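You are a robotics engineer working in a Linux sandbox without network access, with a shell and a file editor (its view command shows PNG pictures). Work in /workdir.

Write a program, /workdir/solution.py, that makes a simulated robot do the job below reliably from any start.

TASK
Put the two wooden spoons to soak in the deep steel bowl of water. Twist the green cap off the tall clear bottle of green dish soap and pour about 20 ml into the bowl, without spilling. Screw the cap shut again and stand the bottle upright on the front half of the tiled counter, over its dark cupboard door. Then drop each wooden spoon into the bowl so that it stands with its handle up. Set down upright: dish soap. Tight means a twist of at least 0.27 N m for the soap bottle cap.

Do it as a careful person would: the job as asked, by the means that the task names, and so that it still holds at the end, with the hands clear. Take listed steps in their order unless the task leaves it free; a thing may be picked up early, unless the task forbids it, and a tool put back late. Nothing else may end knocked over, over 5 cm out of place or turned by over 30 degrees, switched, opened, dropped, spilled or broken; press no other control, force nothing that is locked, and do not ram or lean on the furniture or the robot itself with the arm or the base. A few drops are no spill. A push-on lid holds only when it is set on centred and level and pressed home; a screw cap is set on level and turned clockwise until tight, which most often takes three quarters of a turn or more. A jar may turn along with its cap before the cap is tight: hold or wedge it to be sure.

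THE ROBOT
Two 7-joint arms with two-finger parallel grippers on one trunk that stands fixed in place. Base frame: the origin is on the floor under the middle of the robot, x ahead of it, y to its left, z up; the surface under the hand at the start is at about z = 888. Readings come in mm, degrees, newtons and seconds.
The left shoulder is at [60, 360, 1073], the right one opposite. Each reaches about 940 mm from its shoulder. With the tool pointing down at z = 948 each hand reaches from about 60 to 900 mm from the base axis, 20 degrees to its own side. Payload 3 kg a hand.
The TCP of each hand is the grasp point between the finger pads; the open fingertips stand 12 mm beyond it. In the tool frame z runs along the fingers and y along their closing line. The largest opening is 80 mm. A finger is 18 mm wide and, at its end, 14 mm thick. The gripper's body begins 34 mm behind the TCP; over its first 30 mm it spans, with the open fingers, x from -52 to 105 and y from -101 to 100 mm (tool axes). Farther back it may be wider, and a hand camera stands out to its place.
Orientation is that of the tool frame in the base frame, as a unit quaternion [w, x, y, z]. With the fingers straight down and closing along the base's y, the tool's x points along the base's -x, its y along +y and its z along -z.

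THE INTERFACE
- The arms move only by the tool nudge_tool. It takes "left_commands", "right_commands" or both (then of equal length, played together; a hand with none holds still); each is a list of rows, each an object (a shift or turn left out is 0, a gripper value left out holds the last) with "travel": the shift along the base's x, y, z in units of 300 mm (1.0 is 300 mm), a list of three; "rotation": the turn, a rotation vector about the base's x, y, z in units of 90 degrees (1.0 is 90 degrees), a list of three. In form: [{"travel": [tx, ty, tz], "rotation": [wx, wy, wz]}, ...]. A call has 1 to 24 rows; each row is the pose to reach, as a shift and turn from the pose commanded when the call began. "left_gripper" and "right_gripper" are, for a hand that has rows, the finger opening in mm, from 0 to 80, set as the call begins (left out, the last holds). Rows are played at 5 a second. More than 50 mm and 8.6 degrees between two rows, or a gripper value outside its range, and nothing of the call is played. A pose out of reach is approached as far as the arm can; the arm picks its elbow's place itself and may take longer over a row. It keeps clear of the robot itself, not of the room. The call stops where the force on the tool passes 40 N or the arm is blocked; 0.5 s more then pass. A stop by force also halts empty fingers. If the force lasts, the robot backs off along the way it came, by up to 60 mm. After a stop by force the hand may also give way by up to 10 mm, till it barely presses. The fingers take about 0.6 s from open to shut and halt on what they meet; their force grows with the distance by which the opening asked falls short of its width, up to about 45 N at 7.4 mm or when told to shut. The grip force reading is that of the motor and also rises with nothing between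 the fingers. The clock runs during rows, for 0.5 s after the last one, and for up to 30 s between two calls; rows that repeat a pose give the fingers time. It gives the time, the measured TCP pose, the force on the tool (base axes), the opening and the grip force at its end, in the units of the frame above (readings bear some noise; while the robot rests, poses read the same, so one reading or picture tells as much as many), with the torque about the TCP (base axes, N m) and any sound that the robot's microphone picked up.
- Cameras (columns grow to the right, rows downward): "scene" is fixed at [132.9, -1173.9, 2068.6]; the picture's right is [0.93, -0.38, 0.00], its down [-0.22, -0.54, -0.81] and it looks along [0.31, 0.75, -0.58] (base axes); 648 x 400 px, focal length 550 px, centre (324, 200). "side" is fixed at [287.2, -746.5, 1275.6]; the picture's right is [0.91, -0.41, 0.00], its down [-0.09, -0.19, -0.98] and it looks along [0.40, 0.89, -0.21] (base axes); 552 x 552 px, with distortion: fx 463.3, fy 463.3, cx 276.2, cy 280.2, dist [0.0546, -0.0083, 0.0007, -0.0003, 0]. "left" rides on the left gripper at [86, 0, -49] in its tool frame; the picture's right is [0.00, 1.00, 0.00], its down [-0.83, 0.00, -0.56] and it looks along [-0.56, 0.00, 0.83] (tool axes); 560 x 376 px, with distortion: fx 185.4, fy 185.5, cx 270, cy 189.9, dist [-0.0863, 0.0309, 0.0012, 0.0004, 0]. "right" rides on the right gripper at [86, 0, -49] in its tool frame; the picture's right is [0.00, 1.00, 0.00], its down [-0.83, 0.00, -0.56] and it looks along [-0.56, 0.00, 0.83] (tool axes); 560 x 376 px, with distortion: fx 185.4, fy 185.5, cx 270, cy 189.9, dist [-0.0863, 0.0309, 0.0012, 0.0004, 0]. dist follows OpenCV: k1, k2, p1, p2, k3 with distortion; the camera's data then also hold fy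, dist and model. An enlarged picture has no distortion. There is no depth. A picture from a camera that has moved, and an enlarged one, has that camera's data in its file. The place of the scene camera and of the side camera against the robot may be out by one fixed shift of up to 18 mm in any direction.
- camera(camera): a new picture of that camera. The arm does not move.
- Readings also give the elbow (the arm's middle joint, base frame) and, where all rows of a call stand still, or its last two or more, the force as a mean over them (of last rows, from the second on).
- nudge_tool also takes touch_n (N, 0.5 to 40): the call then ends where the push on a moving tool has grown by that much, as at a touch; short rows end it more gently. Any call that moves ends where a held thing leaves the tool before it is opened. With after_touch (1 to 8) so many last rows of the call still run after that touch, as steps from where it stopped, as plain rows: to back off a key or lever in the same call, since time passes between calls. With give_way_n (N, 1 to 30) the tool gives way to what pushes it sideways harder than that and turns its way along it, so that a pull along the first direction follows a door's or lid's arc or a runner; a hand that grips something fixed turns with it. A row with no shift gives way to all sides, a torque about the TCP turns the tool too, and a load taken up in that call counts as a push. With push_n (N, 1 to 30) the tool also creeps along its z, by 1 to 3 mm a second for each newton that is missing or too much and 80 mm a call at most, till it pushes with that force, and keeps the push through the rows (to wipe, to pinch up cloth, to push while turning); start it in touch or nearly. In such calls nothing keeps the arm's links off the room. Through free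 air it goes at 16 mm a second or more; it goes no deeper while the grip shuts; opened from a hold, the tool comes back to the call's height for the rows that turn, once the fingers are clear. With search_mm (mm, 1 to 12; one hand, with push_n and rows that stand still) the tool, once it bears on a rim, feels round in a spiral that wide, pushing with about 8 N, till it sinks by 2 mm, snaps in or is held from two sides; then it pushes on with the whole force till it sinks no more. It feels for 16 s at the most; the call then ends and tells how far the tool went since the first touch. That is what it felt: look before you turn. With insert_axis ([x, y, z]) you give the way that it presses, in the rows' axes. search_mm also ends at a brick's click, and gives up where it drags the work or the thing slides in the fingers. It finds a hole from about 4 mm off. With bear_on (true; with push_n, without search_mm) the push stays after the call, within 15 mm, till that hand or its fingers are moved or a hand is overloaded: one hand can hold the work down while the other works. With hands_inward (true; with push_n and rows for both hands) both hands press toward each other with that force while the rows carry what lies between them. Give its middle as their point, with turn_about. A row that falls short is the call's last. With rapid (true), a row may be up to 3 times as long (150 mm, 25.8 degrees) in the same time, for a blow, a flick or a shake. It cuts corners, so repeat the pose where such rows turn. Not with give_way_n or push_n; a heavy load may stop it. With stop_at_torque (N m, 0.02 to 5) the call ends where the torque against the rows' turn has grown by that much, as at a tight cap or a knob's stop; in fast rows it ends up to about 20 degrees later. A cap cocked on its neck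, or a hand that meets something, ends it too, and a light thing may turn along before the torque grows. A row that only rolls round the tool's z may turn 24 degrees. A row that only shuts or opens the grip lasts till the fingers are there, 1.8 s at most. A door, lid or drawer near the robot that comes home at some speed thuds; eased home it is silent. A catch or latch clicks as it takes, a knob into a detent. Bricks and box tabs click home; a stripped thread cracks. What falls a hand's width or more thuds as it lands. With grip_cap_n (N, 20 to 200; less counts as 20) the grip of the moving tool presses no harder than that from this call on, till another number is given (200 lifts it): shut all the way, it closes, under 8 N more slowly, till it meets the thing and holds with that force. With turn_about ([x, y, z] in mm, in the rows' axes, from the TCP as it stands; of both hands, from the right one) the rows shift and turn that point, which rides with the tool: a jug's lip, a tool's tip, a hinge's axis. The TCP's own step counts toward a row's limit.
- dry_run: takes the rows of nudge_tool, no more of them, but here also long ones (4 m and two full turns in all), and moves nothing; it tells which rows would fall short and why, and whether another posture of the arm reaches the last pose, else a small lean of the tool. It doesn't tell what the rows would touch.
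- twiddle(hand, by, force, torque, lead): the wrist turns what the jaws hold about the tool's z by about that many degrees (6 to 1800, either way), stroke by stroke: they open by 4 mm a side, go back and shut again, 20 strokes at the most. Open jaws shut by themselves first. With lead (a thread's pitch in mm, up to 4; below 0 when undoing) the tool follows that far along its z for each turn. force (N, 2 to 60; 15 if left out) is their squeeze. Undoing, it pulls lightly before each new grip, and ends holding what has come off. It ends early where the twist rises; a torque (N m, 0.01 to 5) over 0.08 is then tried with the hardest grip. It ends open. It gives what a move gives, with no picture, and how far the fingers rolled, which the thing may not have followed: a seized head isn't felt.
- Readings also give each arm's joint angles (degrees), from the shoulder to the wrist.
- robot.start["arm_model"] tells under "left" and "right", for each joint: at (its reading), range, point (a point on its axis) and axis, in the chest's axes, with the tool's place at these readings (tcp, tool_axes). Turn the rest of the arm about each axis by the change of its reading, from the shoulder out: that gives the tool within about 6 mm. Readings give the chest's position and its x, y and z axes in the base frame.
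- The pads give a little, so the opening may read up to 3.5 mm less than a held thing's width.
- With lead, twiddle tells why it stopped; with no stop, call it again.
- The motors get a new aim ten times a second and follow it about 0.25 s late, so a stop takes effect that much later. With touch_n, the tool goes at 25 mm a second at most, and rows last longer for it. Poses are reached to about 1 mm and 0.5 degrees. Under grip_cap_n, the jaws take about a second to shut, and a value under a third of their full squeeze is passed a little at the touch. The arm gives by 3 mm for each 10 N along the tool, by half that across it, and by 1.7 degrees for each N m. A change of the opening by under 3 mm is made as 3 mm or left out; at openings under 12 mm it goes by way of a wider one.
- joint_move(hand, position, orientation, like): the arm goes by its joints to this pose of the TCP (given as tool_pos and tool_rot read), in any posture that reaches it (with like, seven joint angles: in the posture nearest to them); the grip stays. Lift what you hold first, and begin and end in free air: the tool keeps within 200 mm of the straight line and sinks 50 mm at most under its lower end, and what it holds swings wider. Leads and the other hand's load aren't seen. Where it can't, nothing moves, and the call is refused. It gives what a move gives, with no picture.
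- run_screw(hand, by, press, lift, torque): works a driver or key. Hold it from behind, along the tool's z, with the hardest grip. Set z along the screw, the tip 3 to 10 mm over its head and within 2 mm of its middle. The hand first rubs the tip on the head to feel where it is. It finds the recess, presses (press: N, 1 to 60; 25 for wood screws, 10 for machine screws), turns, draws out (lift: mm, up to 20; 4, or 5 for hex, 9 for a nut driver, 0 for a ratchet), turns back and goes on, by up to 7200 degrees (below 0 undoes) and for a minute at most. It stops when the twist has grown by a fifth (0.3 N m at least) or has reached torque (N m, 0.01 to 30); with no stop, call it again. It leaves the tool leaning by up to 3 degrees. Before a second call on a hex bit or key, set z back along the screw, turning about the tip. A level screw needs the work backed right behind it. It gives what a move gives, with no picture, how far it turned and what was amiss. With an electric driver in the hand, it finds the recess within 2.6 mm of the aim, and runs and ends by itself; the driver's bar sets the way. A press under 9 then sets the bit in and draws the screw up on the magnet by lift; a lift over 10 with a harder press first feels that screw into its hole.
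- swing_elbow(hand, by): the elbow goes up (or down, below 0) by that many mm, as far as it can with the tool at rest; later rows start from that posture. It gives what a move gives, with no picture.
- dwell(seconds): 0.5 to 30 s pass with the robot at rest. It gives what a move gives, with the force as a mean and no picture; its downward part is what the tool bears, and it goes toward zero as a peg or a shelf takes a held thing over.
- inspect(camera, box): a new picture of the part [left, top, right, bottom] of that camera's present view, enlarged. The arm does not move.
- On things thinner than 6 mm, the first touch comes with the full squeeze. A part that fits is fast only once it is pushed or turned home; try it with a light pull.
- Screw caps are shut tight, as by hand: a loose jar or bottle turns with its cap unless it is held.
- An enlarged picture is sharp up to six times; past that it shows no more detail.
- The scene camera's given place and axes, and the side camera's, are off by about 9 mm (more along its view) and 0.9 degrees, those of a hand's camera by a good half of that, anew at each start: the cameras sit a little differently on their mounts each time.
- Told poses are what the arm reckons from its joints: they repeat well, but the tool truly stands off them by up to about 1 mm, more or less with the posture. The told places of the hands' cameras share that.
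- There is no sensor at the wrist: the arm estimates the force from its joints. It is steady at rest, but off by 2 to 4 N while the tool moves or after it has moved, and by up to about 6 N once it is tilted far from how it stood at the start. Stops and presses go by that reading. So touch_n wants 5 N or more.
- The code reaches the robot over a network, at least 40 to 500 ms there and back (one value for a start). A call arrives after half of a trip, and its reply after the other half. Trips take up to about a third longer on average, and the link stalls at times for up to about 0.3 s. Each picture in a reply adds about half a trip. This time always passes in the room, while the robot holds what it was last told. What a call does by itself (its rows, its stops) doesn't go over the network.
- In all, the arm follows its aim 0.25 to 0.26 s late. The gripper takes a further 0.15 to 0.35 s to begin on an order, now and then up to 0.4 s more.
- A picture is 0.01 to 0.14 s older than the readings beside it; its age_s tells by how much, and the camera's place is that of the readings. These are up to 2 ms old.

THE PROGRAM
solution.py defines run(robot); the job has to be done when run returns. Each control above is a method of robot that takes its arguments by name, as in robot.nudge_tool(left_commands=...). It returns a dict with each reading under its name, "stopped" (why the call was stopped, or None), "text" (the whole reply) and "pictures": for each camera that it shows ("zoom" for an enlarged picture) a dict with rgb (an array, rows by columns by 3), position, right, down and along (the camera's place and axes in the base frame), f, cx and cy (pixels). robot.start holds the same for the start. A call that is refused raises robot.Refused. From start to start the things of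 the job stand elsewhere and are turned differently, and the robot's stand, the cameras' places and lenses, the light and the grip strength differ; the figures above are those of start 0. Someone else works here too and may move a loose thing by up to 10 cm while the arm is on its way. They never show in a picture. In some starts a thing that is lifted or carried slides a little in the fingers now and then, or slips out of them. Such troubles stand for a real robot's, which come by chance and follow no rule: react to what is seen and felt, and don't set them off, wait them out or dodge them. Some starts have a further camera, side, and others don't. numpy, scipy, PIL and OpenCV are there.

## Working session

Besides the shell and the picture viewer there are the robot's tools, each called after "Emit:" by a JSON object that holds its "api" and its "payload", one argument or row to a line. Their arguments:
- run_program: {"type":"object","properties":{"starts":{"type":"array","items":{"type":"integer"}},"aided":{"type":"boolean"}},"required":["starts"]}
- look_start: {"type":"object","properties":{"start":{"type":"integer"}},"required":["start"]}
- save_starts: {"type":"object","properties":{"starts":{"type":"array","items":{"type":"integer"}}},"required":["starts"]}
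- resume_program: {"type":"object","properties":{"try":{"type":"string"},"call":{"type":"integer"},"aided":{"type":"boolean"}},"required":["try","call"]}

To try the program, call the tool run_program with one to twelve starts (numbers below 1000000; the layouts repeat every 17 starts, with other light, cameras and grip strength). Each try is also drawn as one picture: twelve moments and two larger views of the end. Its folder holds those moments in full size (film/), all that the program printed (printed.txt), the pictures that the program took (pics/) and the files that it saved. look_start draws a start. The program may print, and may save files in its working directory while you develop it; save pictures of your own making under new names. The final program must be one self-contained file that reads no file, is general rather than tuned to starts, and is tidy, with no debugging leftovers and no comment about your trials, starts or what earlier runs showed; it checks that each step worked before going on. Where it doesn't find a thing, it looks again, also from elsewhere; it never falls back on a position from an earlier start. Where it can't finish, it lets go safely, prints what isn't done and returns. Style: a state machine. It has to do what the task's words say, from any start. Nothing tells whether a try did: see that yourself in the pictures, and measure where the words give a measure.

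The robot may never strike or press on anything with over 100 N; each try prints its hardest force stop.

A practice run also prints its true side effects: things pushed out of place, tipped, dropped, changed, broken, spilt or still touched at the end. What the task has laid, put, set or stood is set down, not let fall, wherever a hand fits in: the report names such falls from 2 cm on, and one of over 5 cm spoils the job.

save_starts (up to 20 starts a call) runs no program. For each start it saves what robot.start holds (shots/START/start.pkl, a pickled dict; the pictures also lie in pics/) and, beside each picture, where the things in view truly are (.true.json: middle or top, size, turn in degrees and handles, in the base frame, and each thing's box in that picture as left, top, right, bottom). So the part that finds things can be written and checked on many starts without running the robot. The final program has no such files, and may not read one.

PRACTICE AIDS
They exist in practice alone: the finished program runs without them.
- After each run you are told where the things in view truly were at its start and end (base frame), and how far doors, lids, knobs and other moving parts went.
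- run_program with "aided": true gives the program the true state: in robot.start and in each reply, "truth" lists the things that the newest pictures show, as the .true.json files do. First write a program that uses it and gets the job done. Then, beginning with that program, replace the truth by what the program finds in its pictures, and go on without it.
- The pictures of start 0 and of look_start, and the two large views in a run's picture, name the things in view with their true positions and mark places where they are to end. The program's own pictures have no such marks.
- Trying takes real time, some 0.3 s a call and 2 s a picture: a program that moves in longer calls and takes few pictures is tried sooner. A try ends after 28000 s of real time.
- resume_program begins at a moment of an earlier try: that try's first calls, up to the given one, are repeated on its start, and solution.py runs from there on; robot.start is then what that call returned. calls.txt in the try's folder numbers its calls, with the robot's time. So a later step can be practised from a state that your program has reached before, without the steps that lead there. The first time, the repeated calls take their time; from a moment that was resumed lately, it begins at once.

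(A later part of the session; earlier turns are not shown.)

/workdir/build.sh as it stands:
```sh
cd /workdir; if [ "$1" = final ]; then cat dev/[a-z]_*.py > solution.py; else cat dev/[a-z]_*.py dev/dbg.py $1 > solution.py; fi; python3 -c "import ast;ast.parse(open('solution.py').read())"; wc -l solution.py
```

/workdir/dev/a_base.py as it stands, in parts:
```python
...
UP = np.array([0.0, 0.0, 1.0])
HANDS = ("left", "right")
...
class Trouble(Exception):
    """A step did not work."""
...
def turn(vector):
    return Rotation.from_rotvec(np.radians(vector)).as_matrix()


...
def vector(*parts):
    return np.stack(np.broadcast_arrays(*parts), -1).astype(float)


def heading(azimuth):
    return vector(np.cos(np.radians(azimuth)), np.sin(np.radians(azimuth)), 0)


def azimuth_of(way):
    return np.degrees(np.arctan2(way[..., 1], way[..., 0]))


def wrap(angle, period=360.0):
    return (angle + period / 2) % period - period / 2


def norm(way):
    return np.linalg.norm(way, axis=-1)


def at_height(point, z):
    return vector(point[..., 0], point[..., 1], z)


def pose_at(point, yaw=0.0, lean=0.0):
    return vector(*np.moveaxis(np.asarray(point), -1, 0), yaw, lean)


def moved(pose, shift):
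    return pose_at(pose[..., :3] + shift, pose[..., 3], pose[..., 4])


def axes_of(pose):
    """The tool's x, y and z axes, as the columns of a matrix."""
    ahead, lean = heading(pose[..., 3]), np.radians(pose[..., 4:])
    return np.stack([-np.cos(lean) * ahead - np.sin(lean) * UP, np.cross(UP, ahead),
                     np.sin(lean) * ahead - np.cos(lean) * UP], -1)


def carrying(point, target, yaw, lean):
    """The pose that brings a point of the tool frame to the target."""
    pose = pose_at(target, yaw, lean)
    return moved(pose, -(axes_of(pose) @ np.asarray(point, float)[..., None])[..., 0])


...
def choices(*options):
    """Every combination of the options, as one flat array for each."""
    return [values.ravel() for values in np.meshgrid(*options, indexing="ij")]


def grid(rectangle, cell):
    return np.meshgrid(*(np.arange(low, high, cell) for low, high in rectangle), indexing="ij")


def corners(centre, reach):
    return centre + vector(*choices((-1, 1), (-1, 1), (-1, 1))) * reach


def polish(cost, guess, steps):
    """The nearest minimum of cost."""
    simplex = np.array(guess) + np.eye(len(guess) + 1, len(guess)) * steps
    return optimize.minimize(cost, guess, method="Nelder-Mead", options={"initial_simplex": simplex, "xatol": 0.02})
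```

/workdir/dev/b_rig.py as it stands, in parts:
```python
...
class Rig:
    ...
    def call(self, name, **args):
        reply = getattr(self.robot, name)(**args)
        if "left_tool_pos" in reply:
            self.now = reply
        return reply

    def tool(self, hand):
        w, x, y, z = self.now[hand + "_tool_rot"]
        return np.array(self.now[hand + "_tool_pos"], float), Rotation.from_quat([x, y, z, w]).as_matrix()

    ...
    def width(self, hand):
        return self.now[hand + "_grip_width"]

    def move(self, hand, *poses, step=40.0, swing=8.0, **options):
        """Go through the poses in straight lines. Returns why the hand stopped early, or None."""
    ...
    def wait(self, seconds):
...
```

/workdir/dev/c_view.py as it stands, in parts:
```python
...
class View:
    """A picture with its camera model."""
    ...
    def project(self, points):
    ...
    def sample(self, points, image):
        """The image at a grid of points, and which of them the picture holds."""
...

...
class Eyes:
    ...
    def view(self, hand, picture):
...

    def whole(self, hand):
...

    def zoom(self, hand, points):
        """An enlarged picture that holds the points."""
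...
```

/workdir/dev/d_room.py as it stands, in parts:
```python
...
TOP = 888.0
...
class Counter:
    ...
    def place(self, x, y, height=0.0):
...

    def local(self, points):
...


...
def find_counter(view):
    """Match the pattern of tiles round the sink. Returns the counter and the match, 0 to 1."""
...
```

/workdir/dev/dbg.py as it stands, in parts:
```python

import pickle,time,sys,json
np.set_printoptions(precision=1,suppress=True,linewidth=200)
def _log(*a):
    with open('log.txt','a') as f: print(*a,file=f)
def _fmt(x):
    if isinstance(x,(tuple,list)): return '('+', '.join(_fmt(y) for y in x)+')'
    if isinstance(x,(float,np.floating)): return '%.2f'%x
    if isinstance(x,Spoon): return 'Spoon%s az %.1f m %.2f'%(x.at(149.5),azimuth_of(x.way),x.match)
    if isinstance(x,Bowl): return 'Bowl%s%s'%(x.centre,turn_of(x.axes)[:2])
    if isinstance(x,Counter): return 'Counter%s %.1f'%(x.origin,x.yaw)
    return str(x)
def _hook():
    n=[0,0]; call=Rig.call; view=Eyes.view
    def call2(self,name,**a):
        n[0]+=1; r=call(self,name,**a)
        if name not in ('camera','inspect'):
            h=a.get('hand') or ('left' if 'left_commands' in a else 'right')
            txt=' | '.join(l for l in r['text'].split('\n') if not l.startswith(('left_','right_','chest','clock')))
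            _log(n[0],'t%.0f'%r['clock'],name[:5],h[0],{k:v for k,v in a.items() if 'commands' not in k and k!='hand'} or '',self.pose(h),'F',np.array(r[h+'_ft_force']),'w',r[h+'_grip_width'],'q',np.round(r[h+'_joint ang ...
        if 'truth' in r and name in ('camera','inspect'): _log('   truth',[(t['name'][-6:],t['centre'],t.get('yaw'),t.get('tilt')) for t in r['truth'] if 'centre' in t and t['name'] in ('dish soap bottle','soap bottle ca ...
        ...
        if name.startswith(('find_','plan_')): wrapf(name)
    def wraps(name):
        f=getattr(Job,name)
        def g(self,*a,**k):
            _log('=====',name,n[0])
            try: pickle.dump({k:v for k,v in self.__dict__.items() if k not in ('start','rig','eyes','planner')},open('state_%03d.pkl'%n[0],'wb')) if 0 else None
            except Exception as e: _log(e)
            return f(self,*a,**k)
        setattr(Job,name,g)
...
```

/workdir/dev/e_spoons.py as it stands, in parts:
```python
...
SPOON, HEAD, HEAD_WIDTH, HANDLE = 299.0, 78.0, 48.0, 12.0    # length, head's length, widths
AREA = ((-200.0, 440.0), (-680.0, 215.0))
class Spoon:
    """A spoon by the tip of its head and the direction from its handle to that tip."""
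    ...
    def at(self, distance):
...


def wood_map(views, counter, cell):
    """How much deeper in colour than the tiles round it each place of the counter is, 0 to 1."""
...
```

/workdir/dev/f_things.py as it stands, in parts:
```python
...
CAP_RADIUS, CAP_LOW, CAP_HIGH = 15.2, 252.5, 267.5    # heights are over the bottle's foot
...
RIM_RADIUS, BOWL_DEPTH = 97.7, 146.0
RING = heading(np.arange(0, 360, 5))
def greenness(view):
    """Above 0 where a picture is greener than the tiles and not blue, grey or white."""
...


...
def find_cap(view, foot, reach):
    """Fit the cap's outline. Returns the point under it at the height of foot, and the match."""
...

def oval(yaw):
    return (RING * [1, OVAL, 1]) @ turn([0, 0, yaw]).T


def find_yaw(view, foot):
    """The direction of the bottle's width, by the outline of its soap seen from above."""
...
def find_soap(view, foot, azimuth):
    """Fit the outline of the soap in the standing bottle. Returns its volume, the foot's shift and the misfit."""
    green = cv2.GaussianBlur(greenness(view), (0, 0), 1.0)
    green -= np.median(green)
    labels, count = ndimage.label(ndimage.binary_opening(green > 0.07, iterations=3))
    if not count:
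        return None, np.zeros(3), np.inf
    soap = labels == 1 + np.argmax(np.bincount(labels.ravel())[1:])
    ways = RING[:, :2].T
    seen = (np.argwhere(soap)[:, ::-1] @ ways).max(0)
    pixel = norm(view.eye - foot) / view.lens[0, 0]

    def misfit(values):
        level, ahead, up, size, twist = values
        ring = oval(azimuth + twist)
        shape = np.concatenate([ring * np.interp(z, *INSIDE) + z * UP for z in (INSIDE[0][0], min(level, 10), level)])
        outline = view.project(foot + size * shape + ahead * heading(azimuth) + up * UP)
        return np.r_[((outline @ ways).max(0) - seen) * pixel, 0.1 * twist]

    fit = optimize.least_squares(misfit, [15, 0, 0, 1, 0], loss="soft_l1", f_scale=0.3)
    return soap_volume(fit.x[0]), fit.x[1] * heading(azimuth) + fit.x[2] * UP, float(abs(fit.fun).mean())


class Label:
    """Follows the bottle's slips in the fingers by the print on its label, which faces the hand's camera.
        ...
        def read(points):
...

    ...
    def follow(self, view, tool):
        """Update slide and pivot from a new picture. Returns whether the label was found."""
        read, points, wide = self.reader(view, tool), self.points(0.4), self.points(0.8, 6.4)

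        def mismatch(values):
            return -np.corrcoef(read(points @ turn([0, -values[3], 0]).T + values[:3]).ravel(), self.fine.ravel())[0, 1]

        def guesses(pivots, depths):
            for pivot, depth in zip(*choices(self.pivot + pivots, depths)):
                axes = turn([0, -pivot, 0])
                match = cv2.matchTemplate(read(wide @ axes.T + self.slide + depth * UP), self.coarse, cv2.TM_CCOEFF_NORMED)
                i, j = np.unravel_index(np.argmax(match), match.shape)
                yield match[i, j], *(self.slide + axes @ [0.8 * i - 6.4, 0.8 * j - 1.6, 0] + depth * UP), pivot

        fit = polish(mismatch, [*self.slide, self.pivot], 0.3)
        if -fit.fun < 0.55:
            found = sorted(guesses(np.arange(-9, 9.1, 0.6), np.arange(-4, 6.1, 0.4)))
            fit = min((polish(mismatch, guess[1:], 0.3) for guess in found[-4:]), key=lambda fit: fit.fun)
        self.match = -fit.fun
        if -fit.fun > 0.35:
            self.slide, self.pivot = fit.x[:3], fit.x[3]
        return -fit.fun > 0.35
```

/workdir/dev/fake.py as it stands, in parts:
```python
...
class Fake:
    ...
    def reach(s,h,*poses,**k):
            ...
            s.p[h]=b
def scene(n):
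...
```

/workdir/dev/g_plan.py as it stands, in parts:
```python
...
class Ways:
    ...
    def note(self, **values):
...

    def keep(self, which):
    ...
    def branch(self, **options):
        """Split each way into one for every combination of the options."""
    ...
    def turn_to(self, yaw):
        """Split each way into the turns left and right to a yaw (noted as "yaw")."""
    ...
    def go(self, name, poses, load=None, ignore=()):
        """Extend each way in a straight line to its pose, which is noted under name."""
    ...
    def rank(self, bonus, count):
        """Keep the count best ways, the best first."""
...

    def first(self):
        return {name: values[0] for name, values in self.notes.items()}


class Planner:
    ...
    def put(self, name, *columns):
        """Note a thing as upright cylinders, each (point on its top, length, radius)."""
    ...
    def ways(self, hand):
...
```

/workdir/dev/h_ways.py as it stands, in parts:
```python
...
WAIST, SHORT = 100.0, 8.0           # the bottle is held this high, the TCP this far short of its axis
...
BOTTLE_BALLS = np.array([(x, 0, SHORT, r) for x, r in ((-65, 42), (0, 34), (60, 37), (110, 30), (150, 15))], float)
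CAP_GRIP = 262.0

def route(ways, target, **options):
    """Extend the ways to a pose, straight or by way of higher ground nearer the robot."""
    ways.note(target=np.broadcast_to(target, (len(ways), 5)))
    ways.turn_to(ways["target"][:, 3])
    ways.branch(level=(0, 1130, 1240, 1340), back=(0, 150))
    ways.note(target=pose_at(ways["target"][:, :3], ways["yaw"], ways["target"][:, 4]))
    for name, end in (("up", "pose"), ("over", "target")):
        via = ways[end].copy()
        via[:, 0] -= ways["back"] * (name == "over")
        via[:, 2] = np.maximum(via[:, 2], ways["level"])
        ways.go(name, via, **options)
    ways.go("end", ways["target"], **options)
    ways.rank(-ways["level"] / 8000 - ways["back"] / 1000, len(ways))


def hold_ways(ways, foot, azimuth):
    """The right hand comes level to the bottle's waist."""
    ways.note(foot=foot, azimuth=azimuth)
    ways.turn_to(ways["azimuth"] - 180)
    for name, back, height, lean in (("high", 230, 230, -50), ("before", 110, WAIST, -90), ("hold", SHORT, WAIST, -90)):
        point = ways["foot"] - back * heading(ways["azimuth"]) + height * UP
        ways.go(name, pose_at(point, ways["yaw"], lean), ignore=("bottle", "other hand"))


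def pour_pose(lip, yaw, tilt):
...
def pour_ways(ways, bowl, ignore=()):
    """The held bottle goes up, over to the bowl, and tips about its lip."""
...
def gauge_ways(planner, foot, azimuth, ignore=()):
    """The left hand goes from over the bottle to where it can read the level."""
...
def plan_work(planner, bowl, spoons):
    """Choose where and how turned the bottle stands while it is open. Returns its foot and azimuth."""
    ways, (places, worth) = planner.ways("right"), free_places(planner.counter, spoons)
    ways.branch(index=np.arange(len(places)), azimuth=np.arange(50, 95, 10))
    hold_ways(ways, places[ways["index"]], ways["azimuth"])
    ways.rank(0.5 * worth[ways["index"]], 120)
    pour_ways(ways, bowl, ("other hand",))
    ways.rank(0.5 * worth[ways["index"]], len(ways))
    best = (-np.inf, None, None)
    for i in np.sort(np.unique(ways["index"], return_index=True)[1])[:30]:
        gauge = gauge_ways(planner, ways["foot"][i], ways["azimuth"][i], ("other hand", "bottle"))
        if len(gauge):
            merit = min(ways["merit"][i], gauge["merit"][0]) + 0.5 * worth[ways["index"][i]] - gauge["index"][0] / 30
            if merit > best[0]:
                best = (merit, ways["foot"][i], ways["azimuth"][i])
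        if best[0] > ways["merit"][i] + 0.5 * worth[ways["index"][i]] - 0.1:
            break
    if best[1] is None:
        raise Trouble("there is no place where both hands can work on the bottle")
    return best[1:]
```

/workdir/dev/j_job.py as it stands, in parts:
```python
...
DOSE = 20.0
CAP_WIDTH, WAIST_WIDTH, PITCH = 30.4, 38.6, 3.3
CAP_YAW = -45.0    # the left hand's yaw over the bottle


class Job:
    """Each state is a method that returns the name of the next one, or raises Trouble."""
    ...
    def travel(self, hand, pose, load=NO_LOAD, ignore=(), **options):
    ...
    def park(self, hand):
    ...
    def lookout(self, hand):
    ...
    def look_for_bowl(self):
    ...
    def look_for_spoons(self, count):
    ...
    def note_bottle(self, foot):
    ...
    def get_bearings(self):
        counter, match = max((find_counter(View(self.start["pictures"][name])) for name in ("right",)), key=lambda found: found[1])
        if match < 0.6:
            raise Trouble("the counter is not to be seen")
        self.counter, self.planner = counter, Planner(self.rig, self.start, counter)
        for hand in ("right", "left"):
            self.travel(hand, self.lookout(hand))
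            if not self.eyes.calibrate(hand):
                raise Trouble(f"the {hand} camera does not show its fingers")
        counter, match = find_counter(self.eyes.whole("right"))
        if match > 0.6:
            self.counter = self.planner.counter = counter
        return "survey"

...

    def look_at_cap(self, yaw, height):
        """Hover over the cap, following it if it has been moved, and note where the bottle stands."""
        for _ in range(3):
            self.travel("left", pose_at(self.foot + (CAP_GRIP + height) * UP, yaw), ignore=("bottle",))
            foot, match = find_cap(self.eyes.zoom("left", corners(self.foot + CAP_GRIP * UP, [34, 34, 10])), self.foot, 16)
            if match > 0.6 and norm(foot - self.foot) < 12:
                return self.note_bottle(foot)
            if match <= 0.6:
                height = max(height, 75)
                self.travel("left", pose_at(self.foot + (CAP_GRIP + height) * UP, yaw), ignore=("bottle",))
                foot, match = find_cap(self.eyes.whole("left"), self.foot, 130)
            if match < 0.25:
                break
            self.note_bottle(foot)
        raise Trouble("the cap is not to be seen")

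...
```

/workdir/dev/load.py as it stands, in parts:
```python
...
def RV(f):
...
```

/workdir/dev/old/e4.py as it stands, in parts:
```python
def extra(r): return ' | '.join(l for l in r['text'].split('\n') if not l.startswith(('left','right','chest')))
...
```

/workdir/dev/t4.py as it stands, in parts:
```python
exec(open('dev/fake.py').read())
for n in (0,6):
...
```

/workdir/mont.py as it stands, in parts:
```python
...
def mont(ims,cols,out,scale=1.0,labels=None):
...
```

```bash
cd /workdir && cat > /tmp/a.py <<'E'
exec(open('dev/load.py').read())
ims=[]
for f,true in (('v028_l_look_at_cap',(571,267)),('v032_l_look_at_cap',(571,267)),('v045_l_look_at_cap',(621.5,343.5)),('v050_l_look_at_cap',(621,344))):
    v=RV(f'runs/011_start1/{f}.pkl'); true=np.array([*true,888.]); foot,m=find_cap(v,true,16); im=v.rgb[...,::-1].copy()
    for c,col in ((true,(0,0,255)),(foot,(255,255,0))):
        away = (RING @ (c - v.eye) > 0)[:, None]
        for p in v.project(c+RING * CAP_RADIUS + UP * np.where(away, CAP_HIGH, CAP_LOW)): cv2.circle(im,(int(p[0]),int(p[1])),1,col,-1)
    ims+= [im,np.clip(greenness(v)/0.12*255,0,255).astype(np.uint8)]
mont(ims[::2]+ims[1::2],4,'v/a.png',0.9)
E
python3 /tmp/a.py
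```

```text
(no output)
```

View /workdir/v/a.png

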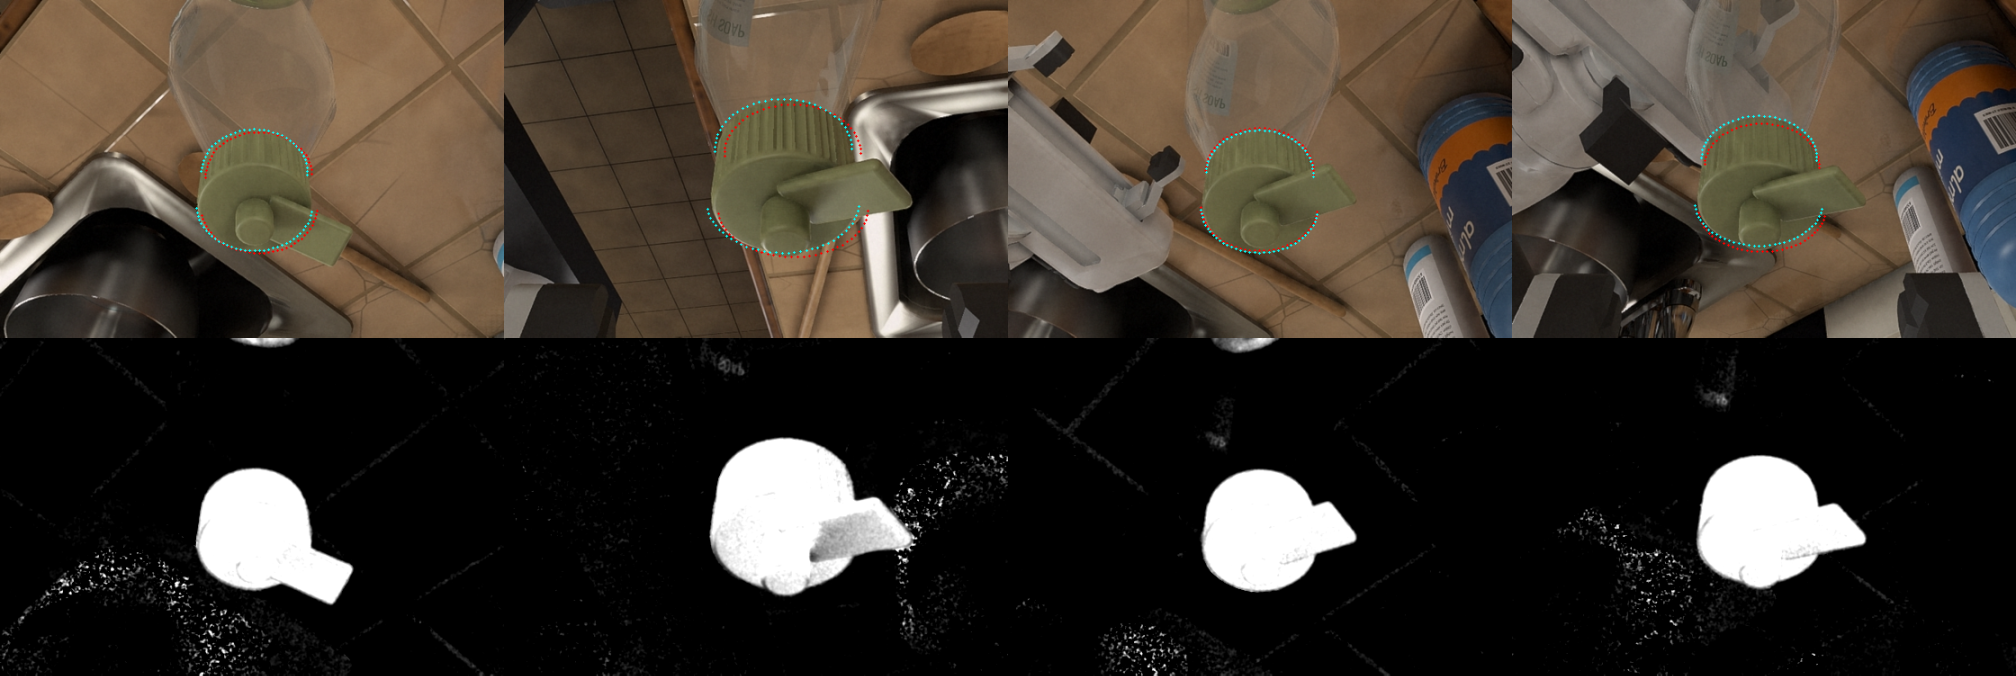

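```bash
cd /workdir && python3 - <<'E'
s=open('dev/f_things.py').read()
s=s.replace("""        fit = polish(mismatch, [*self.slide, self.pivot], 0.3)
        if -fit.fun < 0.55:
""","""        fit = polish(mismatch, [*self.slide, self.pivot], 0.3)
        if -fit.fun < 0.45 or abs(fit.x[3] - self.pivot) > 0.35 or norm(fit.x[:3] - self.slide) > 1.1:
""")
s=s.replace("""def oval(yaw):""","""def find_front(view, foot, yaw):
    \"\"\"Which end of the bottle's width the cap's flap points to: yaw or its opposite. The label is on the other.\"\"\"
    far = yaw if heading(yaw) @ (foot - view.eye) > 0 else yaw + 180
    x, y = grid(((21, 26), (-3, 3.1)), 1.0)
    green = view.sample(foot + vector(x, y, CAP_HIGH + 5) @ turn([0, 0, far]).T, greenness(view))[0]
    return far if (green > 0.06).mean() > 0.4 else far + 180


def oval(yaw):""")
open('dev/f_things.py','w').write(s)
s=open('dev/g_plan.py').read()
s=s.replace('''    def first(self):''','''    def best_of_each(self, name):
        """Of ranked ways that share a value of this note, keep the best one."""
        self.keep(np.sort(np.unique(self[name], return_index=True)[1]))

    def first(self):''')
open('dev/g_plan.py','w').write(s)
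E
cat > dev/i_ways.py <<'E'


def spoon_balls(tip, way):
    """Balls that cover a spoon, from its tip and direction."""
    distances, radii = np.array([22.0, 55, 100, 140, 180, 220, 260, 292]), [24, 24, 8, 8, 8, 8, 8, 8]
    centres = tip[..., None, :] - distances[:, None] * way[..., None, :]
    return vector(*np.moveaxis(centres, -1, 0), radii)


def spoon_pose(ways, tip, way):
    """The poses in which the spoon, held as noted in the ways, has this tip and direction."""
    yaw = azimuth_of(way) + 90 * (1 - ways["flip"])
    pitch = np.degrees(np.arcsin(way[..., 2] / norm(way)))
    return carrying(ways["tip"], tip, yaw, ways["flip"] * (ways["rake"] + pitch))


def grip_ways(ways, spoon, backs, rakes):
    """The hand takes a spoon by the handle: back from the tip, raked toward the head, its camera to either end."""
    ways.branch(back=backs, flip=(1, -1), rake=rakes)
    ways.keep((SPOON - ways["back"]) * np.sin(np.radians(ways["rake"])) < 33)
    ways.keep(ways["back"] * np.sin(np.radians(-ways["rake"])) < 33 + 100 * (ways["back"] < 0))
    cos, sin, flip = np.cos(np.radians(ways["rake"])), np.sin(np.radians(ways["rake"])), ways["flip"]
    way = vector(-flip * cos, 0, sin)
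    over = 1.5 + 12 * cos + 9 * abs(sin) - HANDLE / 2    # from the handle's axis up to the TCP, the fingertips just clear
    tip = over[:, None] * vector(flip * sin, 0, cos) + ways["back"][:, None] * way
    ways.note(tip=tip, load=spoon_balls(tip, way), kind=np.arange(len(ways)))
    route(ways, moved(spoon_pose(ways, spoon.tip, spoon.way), HOVER * UP))
    ways.best_of_each("kind")
    ways.go("grip", moved(ways["pose"], -HOVER * UP), ignore=("flat spoons",))


def soak_ways(ways, bowl):
    """The held spoon goes up and head first into the bowl, to lean on its rim."""
    ways.go("lifted", moved(ways["pose"], 60 * UP), ignore=("flat spoons",))
    ways.go("raised", moved(ways["pose"], 190 * UP), load="load")
    ways.branch(side=np.arange(0, 360, 15))
    out = heading(ways["side"]) @ bowl.axes.T
    tip, rim = bowl.bottom - 35 * out + 7 * UP, bowl.centre + (RIM_RADIUS - 16) * out
    ways.note(soak=spoon_pose(ways, tip, tip - rim))
    ways.turn_to(ways["soak"][:, 3])
    ways.note(soak=pose_at(ways["soak"][:, :3], ways["yaw"], ways["soak"][:, 4]))
    ways.go("above", moved(ways["soak"], (BOWL_DEPTH + 55) * UP), load="load")
    ways.go("soak", ways["soak"], load="load")
    ways.go("clear", moved(ways["soak"], -70 * axes_of(ways["soak"])[..., 2]))
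E
sed -i 's/^CAP_GRIP = 262.0/CAP_GRIP = 262.0\nHOVER = 110.0                       # a spoon is looked at from this far over its grip/' dev/h_ways.py
python3 - <<'E'
s=open('/workdir/dev/h_ways.py').read()
s=s.replace('back=(0, 150))','nearer=(0, 150))').replace('ways["back"] * (name','ways["nearer"] * (name').replace('- ways["back"] / 1000','- ways["nearer"] / 1000')
s=s.replace('''    for i in np.sort(np.unique(ways["index"], return_index=True)[1])[:30]:''','''    ways.best_of_each("index")
    for i in range(min(len(ways), 30)):''')
open('/workdir/dev/h_ways.py','w').write(s)
s=open('/workdir/dev/i_ways.py').read()
s=s.replace('''    ways.keep(ways["back"] * np.sin(np.radians(-ways["rake"])) < 33 + 100 * (ways["back"] < 0))\n''','')
open('/workdir/dev/i_ways.py','w').write(s)
E
cat > dev/t5.py <<'E'
exec(open('dev/fake.py').read())
for n in map(int,sys.argv[1:]) if len(sys.argv)>1 else range(17):
    C,rig,P,bowl,spoons,B=scene(n); foot=C.place(-10,90)
    P.put("bottle", (foot + 215 * UP, 215, 40), (foot + 280 * UP, 70, 22))
    for sp in spoons:
        line=f'{n} G{C.origin[:2]} sp{C.local(sp.at(149.5))[:2]} az {azimuth_of(sp.way):.0f}'
        for h in HANDS:
            o=HANDS[h=='left']; keep=dict(rig.p),dict(rig.q)
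            rig.reach(o,pose_at([min(330,C.origin[0]-130), 400 if o == "left" else -450, 1300]))
            t=time.time(); w=P.ways(h); grip_ways(w,sp,(225,250,275),(-15,0,12,24,36)); ng=len(w); mg=w['merit'].max() if ng else 0
            if ng: soak_ways(w,bowl)
            line+=f' | {h[0]} grips {ng} {mg:.2f} soak {len(w)}'
            if len(w):
                w.rank(0,1); line+=f" m{w['merit'][0]:.2f} d{w['back'][0]} f{w['flip'][0]} r{w['rake'][0]} s{w['side'][0]}"
            line+=' %.0fs'%(time.time()-t); rig.p,rig.q=keep
        print(line,flush=True)
E
python3 dev/t5.py
```

```text
0 G[630. 200.] sp[-116. -168.] az -91 | l grips 20 1.00 soak 0 1s | r grips 13 1.00 soak 44 m0.67 d275 f-1 r12 s60 1s
0 G[630. 200.] sp[237. -87.] az -3 | l grips 18 1.00 soak 0 0s | r grips 6 1.00 soak 6 m0.28 d275 f-1 r36 s195 0s
1 G[630. 250.] sp[ -86. -395.] az 74 | l grips 8 1.00 soak 0 0s | r grips 20 1.00 soak 167 m1.00 d275 f1 r0 s270 1s
1 G[630. 250.] sp[ 159. -114.] az -171 | l grips 2 0.45 soak 0 0s | r grips 0 0.00 soak 0 0s
2 G[680. 150.] sp[-116. -364.] az -90 | l grips 14 1.00 soak 0 0s | r grips 17 1.00 soak 59 m0.84 d275 f-1 r12 s75 1s
2 G[680. 150.] sp[227. -94.] az 175 | l grips 0 0.00 soak 0 0s | r grips 0 0.00 soak 0 0s
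3 G[680. 250.] sp[ -84. -485.] az 103 | l grips 0 0.00 soak 0 0s | r grips 26 1.00 soak 47 m0.59 d275 f-1 r12 s60 1s
3 G[680. 250.] sp[ 146. -128.] az 1 | l grips 26 1.00 soak 0 1s | r grips 12 1.00 soak 22 m0.38 d250 f-1 r36 s195 0s
4 G[730. 250.] sp[ -63. -239.] az -87 | l grips 19 1.00 soak 0 1s | r grips 7 1.00 soak 0 0s
4 G[730. 250.] sp[ 189. -128.] az -5 | l grips 16 1.00 soak 0 0s | r grips 0 0.00 soak 0 0s
5 G[680. 200.] sp[ -79. -261.] az 70 | l grips 15 1.00 soak 0 0s | r grips 17 1.00 soak 54 m0.68 d275 f1 r12 s240 1s
5 G[680. 200.] sp[ 231. -136.] az -12 | l grips 15 1.00 soak 0 0s | r grips 2 0.78 soak 0 0s
6 G[430. 150.] sp[ -65. -356.] az -79 | l grips 19 1.00 soak 19 m0.44 d275 f1 r0 s45 1s | r grips 26 1.00 soak 273 m1.00 d250 f-1 r36 s75 1s
6 G[430. 150.] sp[ 353. -195.] az -77 | l grips 0 0.00 soak 0 0s | r grips 0 0.00 soak 0 0s
7 G[630. 150.] sp[ -97. -325.] az 70 | l grips 7 1.00 soak 0 0s | r grips 20 1.00 soak 215 m0.84 d275 f1 r-15 s255 1s
7 G[630. 150.] sp[ 193. -150.] az 178 | l grips 0 0.00 soak 0 0s | r grips 0 0.00 soak 0 0s
8 G[680. 150.] sp[-124. -314.] az 91 | l grips 4 0.97 soak 0 0s | r grips 23 1.00 soak 112 m0.90 d275 f1 r12 s255 1s
8 G[680. 150.] sp[135. -87.] az -114 | l grips 0 0.00 soak 0 0s | r grips 0 0.00 soak 0 0s
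9 G[680. 200.] sp[-132. -285.] az -89 | l grips 17 1.00 soak 0 0s | r grips 14 1.00 soak 42 m0.84 d275 f-1 r12 s75 1s
9 G[680. 200.] sp[ 244. -138.] az -177 | l grips 0 0.00 soak 0 0s | r grips 0 0.00 soak 0 0s
10 G[630. 250.] sp[ -91. -217.] az 71 | l grips 17 1.00 soak 0 1s | r grips 14 1.00 soak 93 m1.00 d275 f1 r0 s270 1s
10 G[630. 250.] sp[ 192. -119.] az -176 | l grips 0 0.00 soak 0 0s | r grips 0 0.00 soak 0 0s
11 G[730. 200.] sp[-131. -260.] az 97 | l grips 7 1.00 soak 0 0s | r grips 23 1.00 soak 5 m0.36 d275 f-1 r36 s180 1s
11 G[730. 200.] sp[ 178. -127.] az 179 | l grips 0 0.00 soak 0 0s | r grips 0 0.00 soak 0 0s
12 G[680. 250.] sp[-129. -202.] az 84 | l grips 14 1.00 soak 0 1s | r grips 17 1.00 soak 31 m0.39 d250 f-1 r36 s165 1s
12 G[680. 250.] sp[ 230. -140.] az -17 | l grips 18 1.00 soak 0 0s | r grips 0 0.00 soak 0 0s
13 G[630. 200.] sp[-103. -350.] az 108 | l grips 10 0.19 soak 0 0s | r grips 25 0.28 soak 198 m0.28 d275 f-1 r24 s45 1s
13 G[630. 200.] sp[148. -74.] az -129 | l grips 0 0.00 soak 0 0s | r grips 0 0.00 soak 0 0s
14 G[730. 150.] sp[ -97. -419.] az -73 | l grips 20 0.82 soak 0 0s | r grips 23 1.00 soak 16 m0.46 d275 f1 r-15 s75 1s
14 G[730. 150.] sp[ 182. -111.] az 14 | l grips 10 0.82 soak 0 0s | r grips 10 1.00 soak 7 m0.36 d250 f-1 r36 s195 0s
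15 G[680. 250.] sp[-108. -269.] az 94 | l grips 11 0.74 soak 0 1s | r grips 22 0.74 soak 45 m0.42 d275 f-1 r12 s60 1s
15 G[680. 250.] sp[125. -41.] az 85 | l grips 14 1.00 soak 0 0s | r grips 1 0.07 soak 0 0s
16 G[630. 200.] sp[ -83. -233.] az -111 | l grips 22 1.00 soak 0 1s | r grips 12 1.00 soak 44 m0.34 d275 f-1 r12 s45 1s
16 G[630. 200.] sp[ 87. -19.] az 97 | l grips 13 1.00 soak 0 0s | r grips 11 0.72 soak 7 m0.35 d275 f-1 r36 s270 0s
```

```bash
cd /workdir && cat >> dev/e_spoons.py <<'E'


def find_handle(view, counter, spoon):
    """Fit the end of a spoon's handle in a close picture. Returns the spoon, shifted to suit, and the match."""
    cell, corner = 1.25, np.array(AREA)[:, 0]
    wood = wood_map([view], counter, cell)
    back, across = grid(((SPOON - 100, SPOON + 40), (-20, 20.1)), cell)
    on = (back < SPOON) & (abs(across) < HANDLE / 2)
    beside = (back < SPOON) & (abs(across) > HANDLE / 2 + 2)
    beyond = (back > SPOON + 2) & (abs(across) < HANDLE / 2)
    pattern, side = on / on.sum() - 0.7 * beside / beside.sum() - 0.3 * beyond / beyond.sum(), np.cross(UP, spoon.way)
    points = spoon.at(back) + across[..., None] * side
    best = (-np.inf,)
    for along, aside in zip(*choices(np.arange(-30, 31, 2), np.arange(-12, 13, 1))):
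        shift = along * spoon.way + aside * side
        cells = (counter.local(points + shift)[..., :2] - corner) / cell
        best = max(best, ((pattern * ndimage.map_coordinates(wood, np.moveaxis(cells, -1, 0), order=1)).sum(), *shift))
    return Spoon(spoon.tip + best[1:], spoon.way), best[0]
E
python3 - <<'E'
s=open('dev/j_job.py').read()
i=s.index('    def look_at_cap'); 
head=s[:i]
head=head.replace('''CAP_YAW = -45.0    # the left hand's yaw over the bottle
''','''CAP_YAW = -45.0    # the left hand's yaw over the bottle
KEPT, KEPT_SLOPE = 48.5, 5.2    # the soap that stays in the bottle at a tilt of 100 degrees; how much less per degree
POUR_TIME, POUR_SHARE = 10.0, 0.57    # in this many seconds, this share of the rest runs out
''').replace('''        counter, match = max((find_counter(View(self.start["pictures"][name])) for name in ("right",)), key=lambda found: found[1])''','''        counter, match = find_counter(View(self.start["pictures"]["right"]))''')
s=head+'''    def look_at_cap(self, yaw=CAP_YAW):
        """Hover over the cap, following it if it has been moved, and note where the bottle stands."""
        for _ in range(4):
            self.travel("left", pose_at(self.foot + (CAP_GRIP + 75) * UP, yaw), ignore=("bottle",))
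            view = self.eyes.zoom("left", corners(self.foot + CAP_GRIP * UP, [34, 34, 10]))
            foot, match = find_cap(view, self.foot, 20)
            if match > 0.6 and norm(foot - self.foot) < 12:
                self.note_bottle(foot)
                return view
            if match <= 0.6:
                foot, match = find_cap(self.eyes.whole("left"), self.foot, 130)
            if match < 0.25:
                break
            self.note_bottle(foot)
        raise Trouble("the cap is not to be seen")

    def look_at_bottle(self):
        """Note where the bottle stands. Returns the azimuth that its label faces away from."""
        top = self.look_at_cap()
        yaw, match = find_yaw(self.eyes.zoom("left", corners(self.foot + 10 * UP, [58, 58, 10])), self.foot)
        if match < 0.4:
            raise Trouble("the bottle's foot is not to be seen")
        return find_front(top, self.foot, yaw)

    def take_cap(self):
        pose = pose_at(self.foot + CAP_GRIP * UP, self.rig.pose("left")[3])
        self.rig.reach("left", moved(pose, 30 * UP), left_gripper=70.0, step=15)
        if self.rig.move("left", pose, touch_n=8) or abs(self.rig.grip("left", 0) - CAP_WIDTH) > 2.5:
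            raise Trouble("the fingers missed the cap")

    def leave_cap(self):
        self.rig.grip("left", 70)
        self.rig.shift("left", 70 * UP)

    def carry_bottle(self, place, twist):
        """Lift the shut bottle by its cap, and set it down at a place, turned by twist."""
        rig, ways = self.rig, carry_ways(self.planner, self.foot, place, twist)
        if not len(ways):
            raise Trouble("the left hand can't carry the bottle")
        way = ways.first()
        if abs(way["grip"][3] - rig.pose("left")[3]) > 3:
            self.look_at_cap(way["grip"][3])
        self.take_cap()
        start = rig.pose("left")
        path = np.linspace(self.foot, place, 12)
        spoons = [spoon.at(np.linspace(0, SPOON, 30)) for spoon in self.spoons]
        lift = 28 if spoons and spatial.distance.cdist(path, np.concatenate(spoons)).min() < 70 else 12
        end = pose_at(place + CAP_GRIP * UP, start[3] + twist)
        rig.reach("left", moved(start, lift * UP), step=8)
        rig.reach("left", moved(end, lift * UP), step=15, swing=7)
        rig.move("left", moved(end, -1 * UP), step=3, touch_n=6)
        self.note_bottle(place)
        self.leave_cap()

    def place_bottle(self):
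        place, azimuth = self.work
        for _ in range(5):
            twist = wrap(azimuth - self.look_at_bottle())
            if norm(self.foot - place) < 10 and abs(twist) < 5:
                self.work = (self.foot, azimuth - twist)
                return "hold_bottle"
            self.carry_bottle(place, twist)
        raise Trouble("the bottle does not stay where it is put")

    def grip_waist(self):
        if abs(self.rig.grip("right", 0) - WAIST_WIDTH) > 3:
            raise Trouble("the fingers missed the bottle's waist")

    def hold_bottle(self):
        rig, (place, azimuth) = self.rig, self.work
        ways = self.planner.ways("right")
        hold_ways(ways, place[None], [azimuth])
        if not len(ways):
            raise Trouble("the right hand can't reach the bottle")
        way = ways.first()
        rig.reach("right", way["high"], way["before"], right_gripper=80.0)
        self.look_at_cap()
        if norm(self.foot - place) > 5:
            raise Trouble("the bottle has been moved")
        self.hold = way["hold"]
        rig.reach("right", self.hold, step=15)
        self.grip_waist()
        return "open_bottle"

    def label_view(self):
        point, axes = self.rig.tool("right")
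        return self.eyes.zoom("right", point + Label.points(8.0, 8.0).reshape(-1, 3) @ axes.T), (point, axes)

    def unscrew(self):
        """Take the gripped cap off, and note where it sits when its thread begins to take."""
        rig = self.rig
        for _ in range(3):
            if "come off" in rig.call("twiddle", hand="left", by=-720, force=45, torque=1.0, lead=-PITCH)["text"]:
                seat, (point, axes) = rig.pose("left"), rig.tool("right")
                self.neck, self.seat_yaw = (at_height(seat, TOP + CAP_GRIP + PITCH) - point) @ axes, seat[3]
                self.label = Label(*self.label_view())
                if not rig.shift("left", 20 * UP, touch_n=9):
                    return
                rig.move("left", seat)
        raise Trouble("the cap does not come off")

    def open_bottle(self):
        rig = self.rig
        self.look_at_cap()
        self.take_cap()
        self.unscrew()
        ways = gauge_ways(self.planner, *self.work, ignore=("bottle",))
        if not len(ways):
            raise Trouble("the left hand can't get to where it sees the soap")
        self.gauge = ways.first()
        rig.reach("left", self.gauge["above"], self.gauge["aside"], self.gauge["gauge"], step=30)
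        if abs(rig.width("left") - CAP_WIDTH) > 2.5:
            raise Trouble("the cap is not in the hand")
        self.full = self.left = self.read_level()
        self.bias = 0.0
        return "pour"

    def read_level(self):
        foot, azimuth = self.work
        volume, misfit = find_soap(self.eyes.zoom("left", corners(foot + 12 * UP, [52, 52, 22])), foot, azimuth)
        if misfit > 1.0:
            raise Trouble("the soap's level can't be read")
        return volume

    def gripped(self, pose, most=20.0):
        """The right hand's pose that holds the bottle as this pose would if it had not slipped."""
        return carrying(self.label.slide * [1, 0, 1], pose[:3], pose[3], pose[4] - np.clip(self.label.pivot, -most, most))

    def bring(self, *poses, **options):
        """Carry the open bottle through the poses, and make up for any slip at the last."""
        for _ in range(3):
            self.rig.reach("right", *map(self.gripped, poses), **options)
            poses, pivot = poses[-1:], self.label.pivot
            if not self.label.follow(*self.label_view()):
                raise Trouble("the bottle's label is not to be seen")
            if abs(self.label.pivot - pivot) < 0.5:
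                return

    def set_bottle_down(self):
        rig = self.rig
        self.bring(moved(self.hold, 18 * UP), step=15)
        rig.move("right", self.gripped(moved(self.hold, -1 * UP), 6), touch_n=6, step=4)
        self.label.follow(*self.label_view())
        if abs(self.label.pivot) > 1.2 or norm(self.label.slide) > 1.8:
            rig.grip("right", 50)
            rig.reach("right", self.hold, step=3, swing=2)
            self.grip_waist()
            self.label.slide, self.label.pivot = np.zeros(3), 0.0
            self.label.follow(*self.label_view())

    def pour(self):
        rig, ways = self.rig, self.planner.ways("right")
        pour_ways(ways, self.bowl)
        ways.rank(-abs(ways["aim"] - 90) / 100, 1)
        if not len(ways):
            raise Trouble("the bottle can't be brought over the bowl")
        way, before = ways.first(), self.left
        wanted = 0.85 * (DOSE - self.full + before)
        tilt = 100 + self.bias + (KEPT - before + wanted / POUR_SHARE) / KEPT_SLOPE
        self.bring(way["lifted"], way["away"], way["near"], step=30, swing=6)
        self.bring(way["ready"], pour_pose(way["lip"], way["yaw"], min(92, tilt - 8)), step=30, swing=6)
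        self.bring(pour_pose(way["lip"], way["yaw"], tilt - 5), swing=3)
        begun = rig.now["clock"]
        self.bring(pour_pose(way["lip"], way["yaw"], tilt), swing=3)
        print("tilt", tilt, rig.pose("right")[4] + 90 + self.label.pivot, "spent", rig.now["clock"] - begun)
        rig.wait(max(POUR_TIME + begun - rig.now["clock"], 0.5))
        rig.reach("right", *map(self.gripped, [way[name] for name in ("level", "ready", "near", "away", "lifted")]),
                  step=30, swing=6)
        self.set_bottle_down()
        self.left = self.read_level()
        print("poured", self.full, before, self.left, "wanted", wanted)
        return "pour" if self.full - self.left < DOSE - 1.5 else "close_bottle"

    def seat_cap(self):
        """Lower the held cap onto the neck, trying round the expected place until it sinks to its thread."""
        rig, (point, axes) = self.rig, self.rig.tool("right")
        seat = pose_at(point + axes @ (turn([0, -self.label.pivot, 0]) @ self.neck + self.label.slide * [1, 0, 1]), self.seat_yaw)
        seat[2] = TOP + CAP_GRIP + PITCH
        for shift in (np.zeros(3), *RING[::12] * 3.3, *RING[3::6] * 6.2):
            rig.reach("left", moved(seat, shift + 16 * UP), step=15)
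            rig.move("left", moved(seat, shift - 4 * UP), touch_n=6, step=4)
            if -3 < rig.pose("left")[2] - seat[2] < 4:
                return
            rig.shift("left", (seat[2] + 16 - rig.pose("left")[2]) * UP, step=8)
        raise Trouble("the cap does not find the neck")

    def close_bottle(self):
        rig = self.rig
        rig.reach("left", self.gauge["aside"], self.gauge["above"], step=30)
        self.seat_cap()
        reply = rig.call("twiddle", hand="left", by=720, force=45, torque=0.6, lead=PITCH)
        if "torque asked" not in reply["text"] or reply["fingers rolled"] < 150:
            raise Trouble("the cap did not run home")
        self.leave_cap()
        return "stand_bottle"

    def stand_bottle(self):
        rig = self.rig
        rig.grip("right", 80)
        rig.reach("right", moved(self.hold, -100 * heading(self.work[1])), step=20)
        self.look_at_cap()
        return "choose_spoon"

    # ------------------------------------------------------------ the spoons

    def choose_spoon(self):
        for hand in ("right", "left"):
            self.travel(hand, self.lookout(hand))
        self.look_for_bowl()
        self.look_for_spoons(2)
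        for hand in HANDS:
            self.park(hand)
        self.spoon, self.hand = min(self.spoons, key=lambda spoon: spoon.at(SPOON / 2)[0]), "right"
        return "take_spoon"

    def take_spoon(self):
        rig, hand = self.rig, self.hand
        ways = self.planner.ways(hand)
        grip_ways(ways, self.spoon, (225, 250, 275), (-15, 0, 12, 24, 36))
        soak_ways(ways, self.bowl)
        ways.rank(0, 1)
        way = self.way = ways.first()
        rig.reach(hand, way["up"], way["over"], way["end"], **{hand + "_gripper": 45.0})
        view = self.eyes.zoom(hand, corners(self.spoon.at(SPOON - 30), [85, 85, 0]))
        spoon, match = find_handle(view, self.counter, self.spoon)
        grip = moved(way["grip"], spoon.tip - self.spoon.tip)
        rig.reach(hand, moved(grip, 22 * UP), step=25)
        rig.move(hand, grip, touch_n=6, step=5)
        rig.grip(hand, 0)
        rig.reach(hand, way["lifted"], way["raised"], step=25)
        return "soak_spoon"

    def soak_spoon(self):
        rig, hand, way = self.rig, self.hand, self.way
        rig.reach(hand, way["above"], step=30, swing=7)
        rig.reach(hand, moved(way["soak"], 30 * UP), step=20)
        rig.move(hand, way["soak"], touch_n=6, step=6)
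        self.eyes.whole(hand)
        rig.grip(hand, 50)
        self.eyes.whole(hand)
        rig.reach(hand, way["clear"], step=12)
        self.eyes.whole(hand)
        for hand in ("right", "left"):
            self.travel(hand, self.lookout(hand))
            self.eyes.zoom(hand, corners(self.bowl.centre, [160, 160, 60]))
        return None


def run(robot):
    job, state = Job(robot), "get_bearings"
    while state:
        state = getattr(job, state)()
'''
open('dev/j_job.py','w').write(s)
s=open('dev/f_things.py').read()
s=s.replace("Returns its volume, the foot's shift and the misfit.","Returns its volume and the misfit.").replace("return None, np.zeros(3), np.inf","return None, np.inf").replace("fit.x[1] * heading(azimuth) + fit.x[2] * UP, ","")
open('dev/f_things.py','w').write(s)
s=open('dev/h_ways.py').read()
s=s.replace('''def hold_ways(''','''def carry_ways(planner, foot, place, twist):
    """The left hand, from over the bottle, takes it by the cap to a place and turns it by twist."""
    ways = planner.ways("left")
    ways.branch(share=(0, 0.5, 1))
    yaw = ways["pose"][:, 3] - ways["share"] * twist
    ways.note(first=yaw, last=yaw + twist)
    for name, point, height, yaw in (("hover", foot, 75, "first"), ("grip", foot, 0, "first"),
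                                     ("put", place, 0, "last"), ("off", place, 75, "last")):
        ways.go(name, pose_at(point + (CAP_GRIP + height) * UP, ways[yaw]), ignore=("bottle",))
    ways.rank(-ways["share"] / 10, 1)
    return ways


def hold_ways(''').replace('("before", 110, WAIST, -90)','("before", 85, WAIST, -90)')
open('dev/h_ways.py','w').write(s)
s=open('dev/dbg.py').read()
s=s.replace("    def wraps(name):","""    fo=Label.follow
    def follow(self,*a):
        t=time.time(); r=fo(self,*a); _log('    label',_fmt((self.slide,self.pivot,self.match)),'%.1fs'%(time.time()-t)); return r
    Label.follow=follow
    def wraps(name):""")
s=s.replace("def _fmt(x):","_print=print\ndef print(*a,**k):\n    _print(*a,**k)\n    if 'file' not in k: _log('PRINT',*map(_fmt,a))\ndef _fmt(x):")
s=s.replace("""            try: pickle.dump({k:v for k,v in self.__dict__.items() if k not in ('start','rig','eyes','planner')},open('state_%03d.pkl'%n[0],'wb')) if 0 else None
            except Exception as e: _log(e)
""","""            _save(self,name,'state_%03d.pkl'%n[0])
""")
s=s.replace("def _hook():","""class _P(pickle.Pickler):
    def reducer_override(s,o):
        if type(o).__name__ in ('Job','Rig','Eyes','View','Planner','Arm','Counter','Bowl','Spoon','Label'):
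            d=dict(o.__dict__); d.pop('robot',None)
            if 'rgb' in d: d['rgb']=None
            for k in ('now','start'):
                if k in d: d[k]={a:b for a,b in d[k].items() if a!='pictures'}
            return (types.SimpleNamespace,(),dict(d,_cls=type(o).__name__))
        return NotImplemented
def _save(job,name,f):
    with open(f,'wb') as h: _P(h).dump((name,job))
def _revive(o,seen):
    if id(o) in seen: return seen[id(o)]
    if isinstance(o,types.SimpleNamespace):
        c=globals()[o._cls]; r=seen[id(o)]=c.__new__(c); r.__dict__={k:_revive(v,seen) for k,v in o.__dict__.items()}; return r
    if isinstance(o,dict): return {k:_revive(v,seen) for k,v in o.items()}
    if isinstance(o,(list,tuple)): return type(o)(_revive(v,seen) for v in o)
    return o
def _load(data,robot=None):
    name,job=_revive(pickle.loads(data),{})
    if robot: job.rig.robot,job.rig.now=robot,robot.start
    return name,job
def _hook():""").replace("import pickle,time,sys,json","import pickle,time,sys,json,types")
open('dev/dbg.py','w').write(s)
E
cat > resume.sh <<'E'
# sh resume.sh runs/DIR/state_NNN.pkl [extra.py]: builds a solution that goes on from a saved job state
cd /workdir; python3 - $1 $2 <<'P'
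import sys,base64,zlib
d=base64.b64encode(zlib.compress(open(sys.argv[1],'rb').read())).decode()
open('/tmp/res.py','w').write(f'''
import base64,zlib
_D=zlib.decompress(base64.b64decode("{d}"))
def run(robot):
    state,job=_load(_D,robot); job.work_through(state)
'''+(open(sys.argv[2]).read() if len(sys.argv)>2 else ''))
P
sh build.sh /tmp/res.py
E
cat > lg.sh <<'E'
# compact log: sh lg.sh RUN [from-pattern]
cd /workdir; sed -e 's/ q \[[^]]*\]//' -e 's/[a-z]* joints allow[^|]*|//' -e 's/the force on the tool changed by as much.*/TOUCH/' -e 's/  */ /g' runs/$1*/log.txt | grep -v '^[0-9]* v[0-9]' | sed -n "/${2:-.}/,\$p" | cut -c1-${3:-200}
E
sh build.sh
```

```text
1378 solution.py
```

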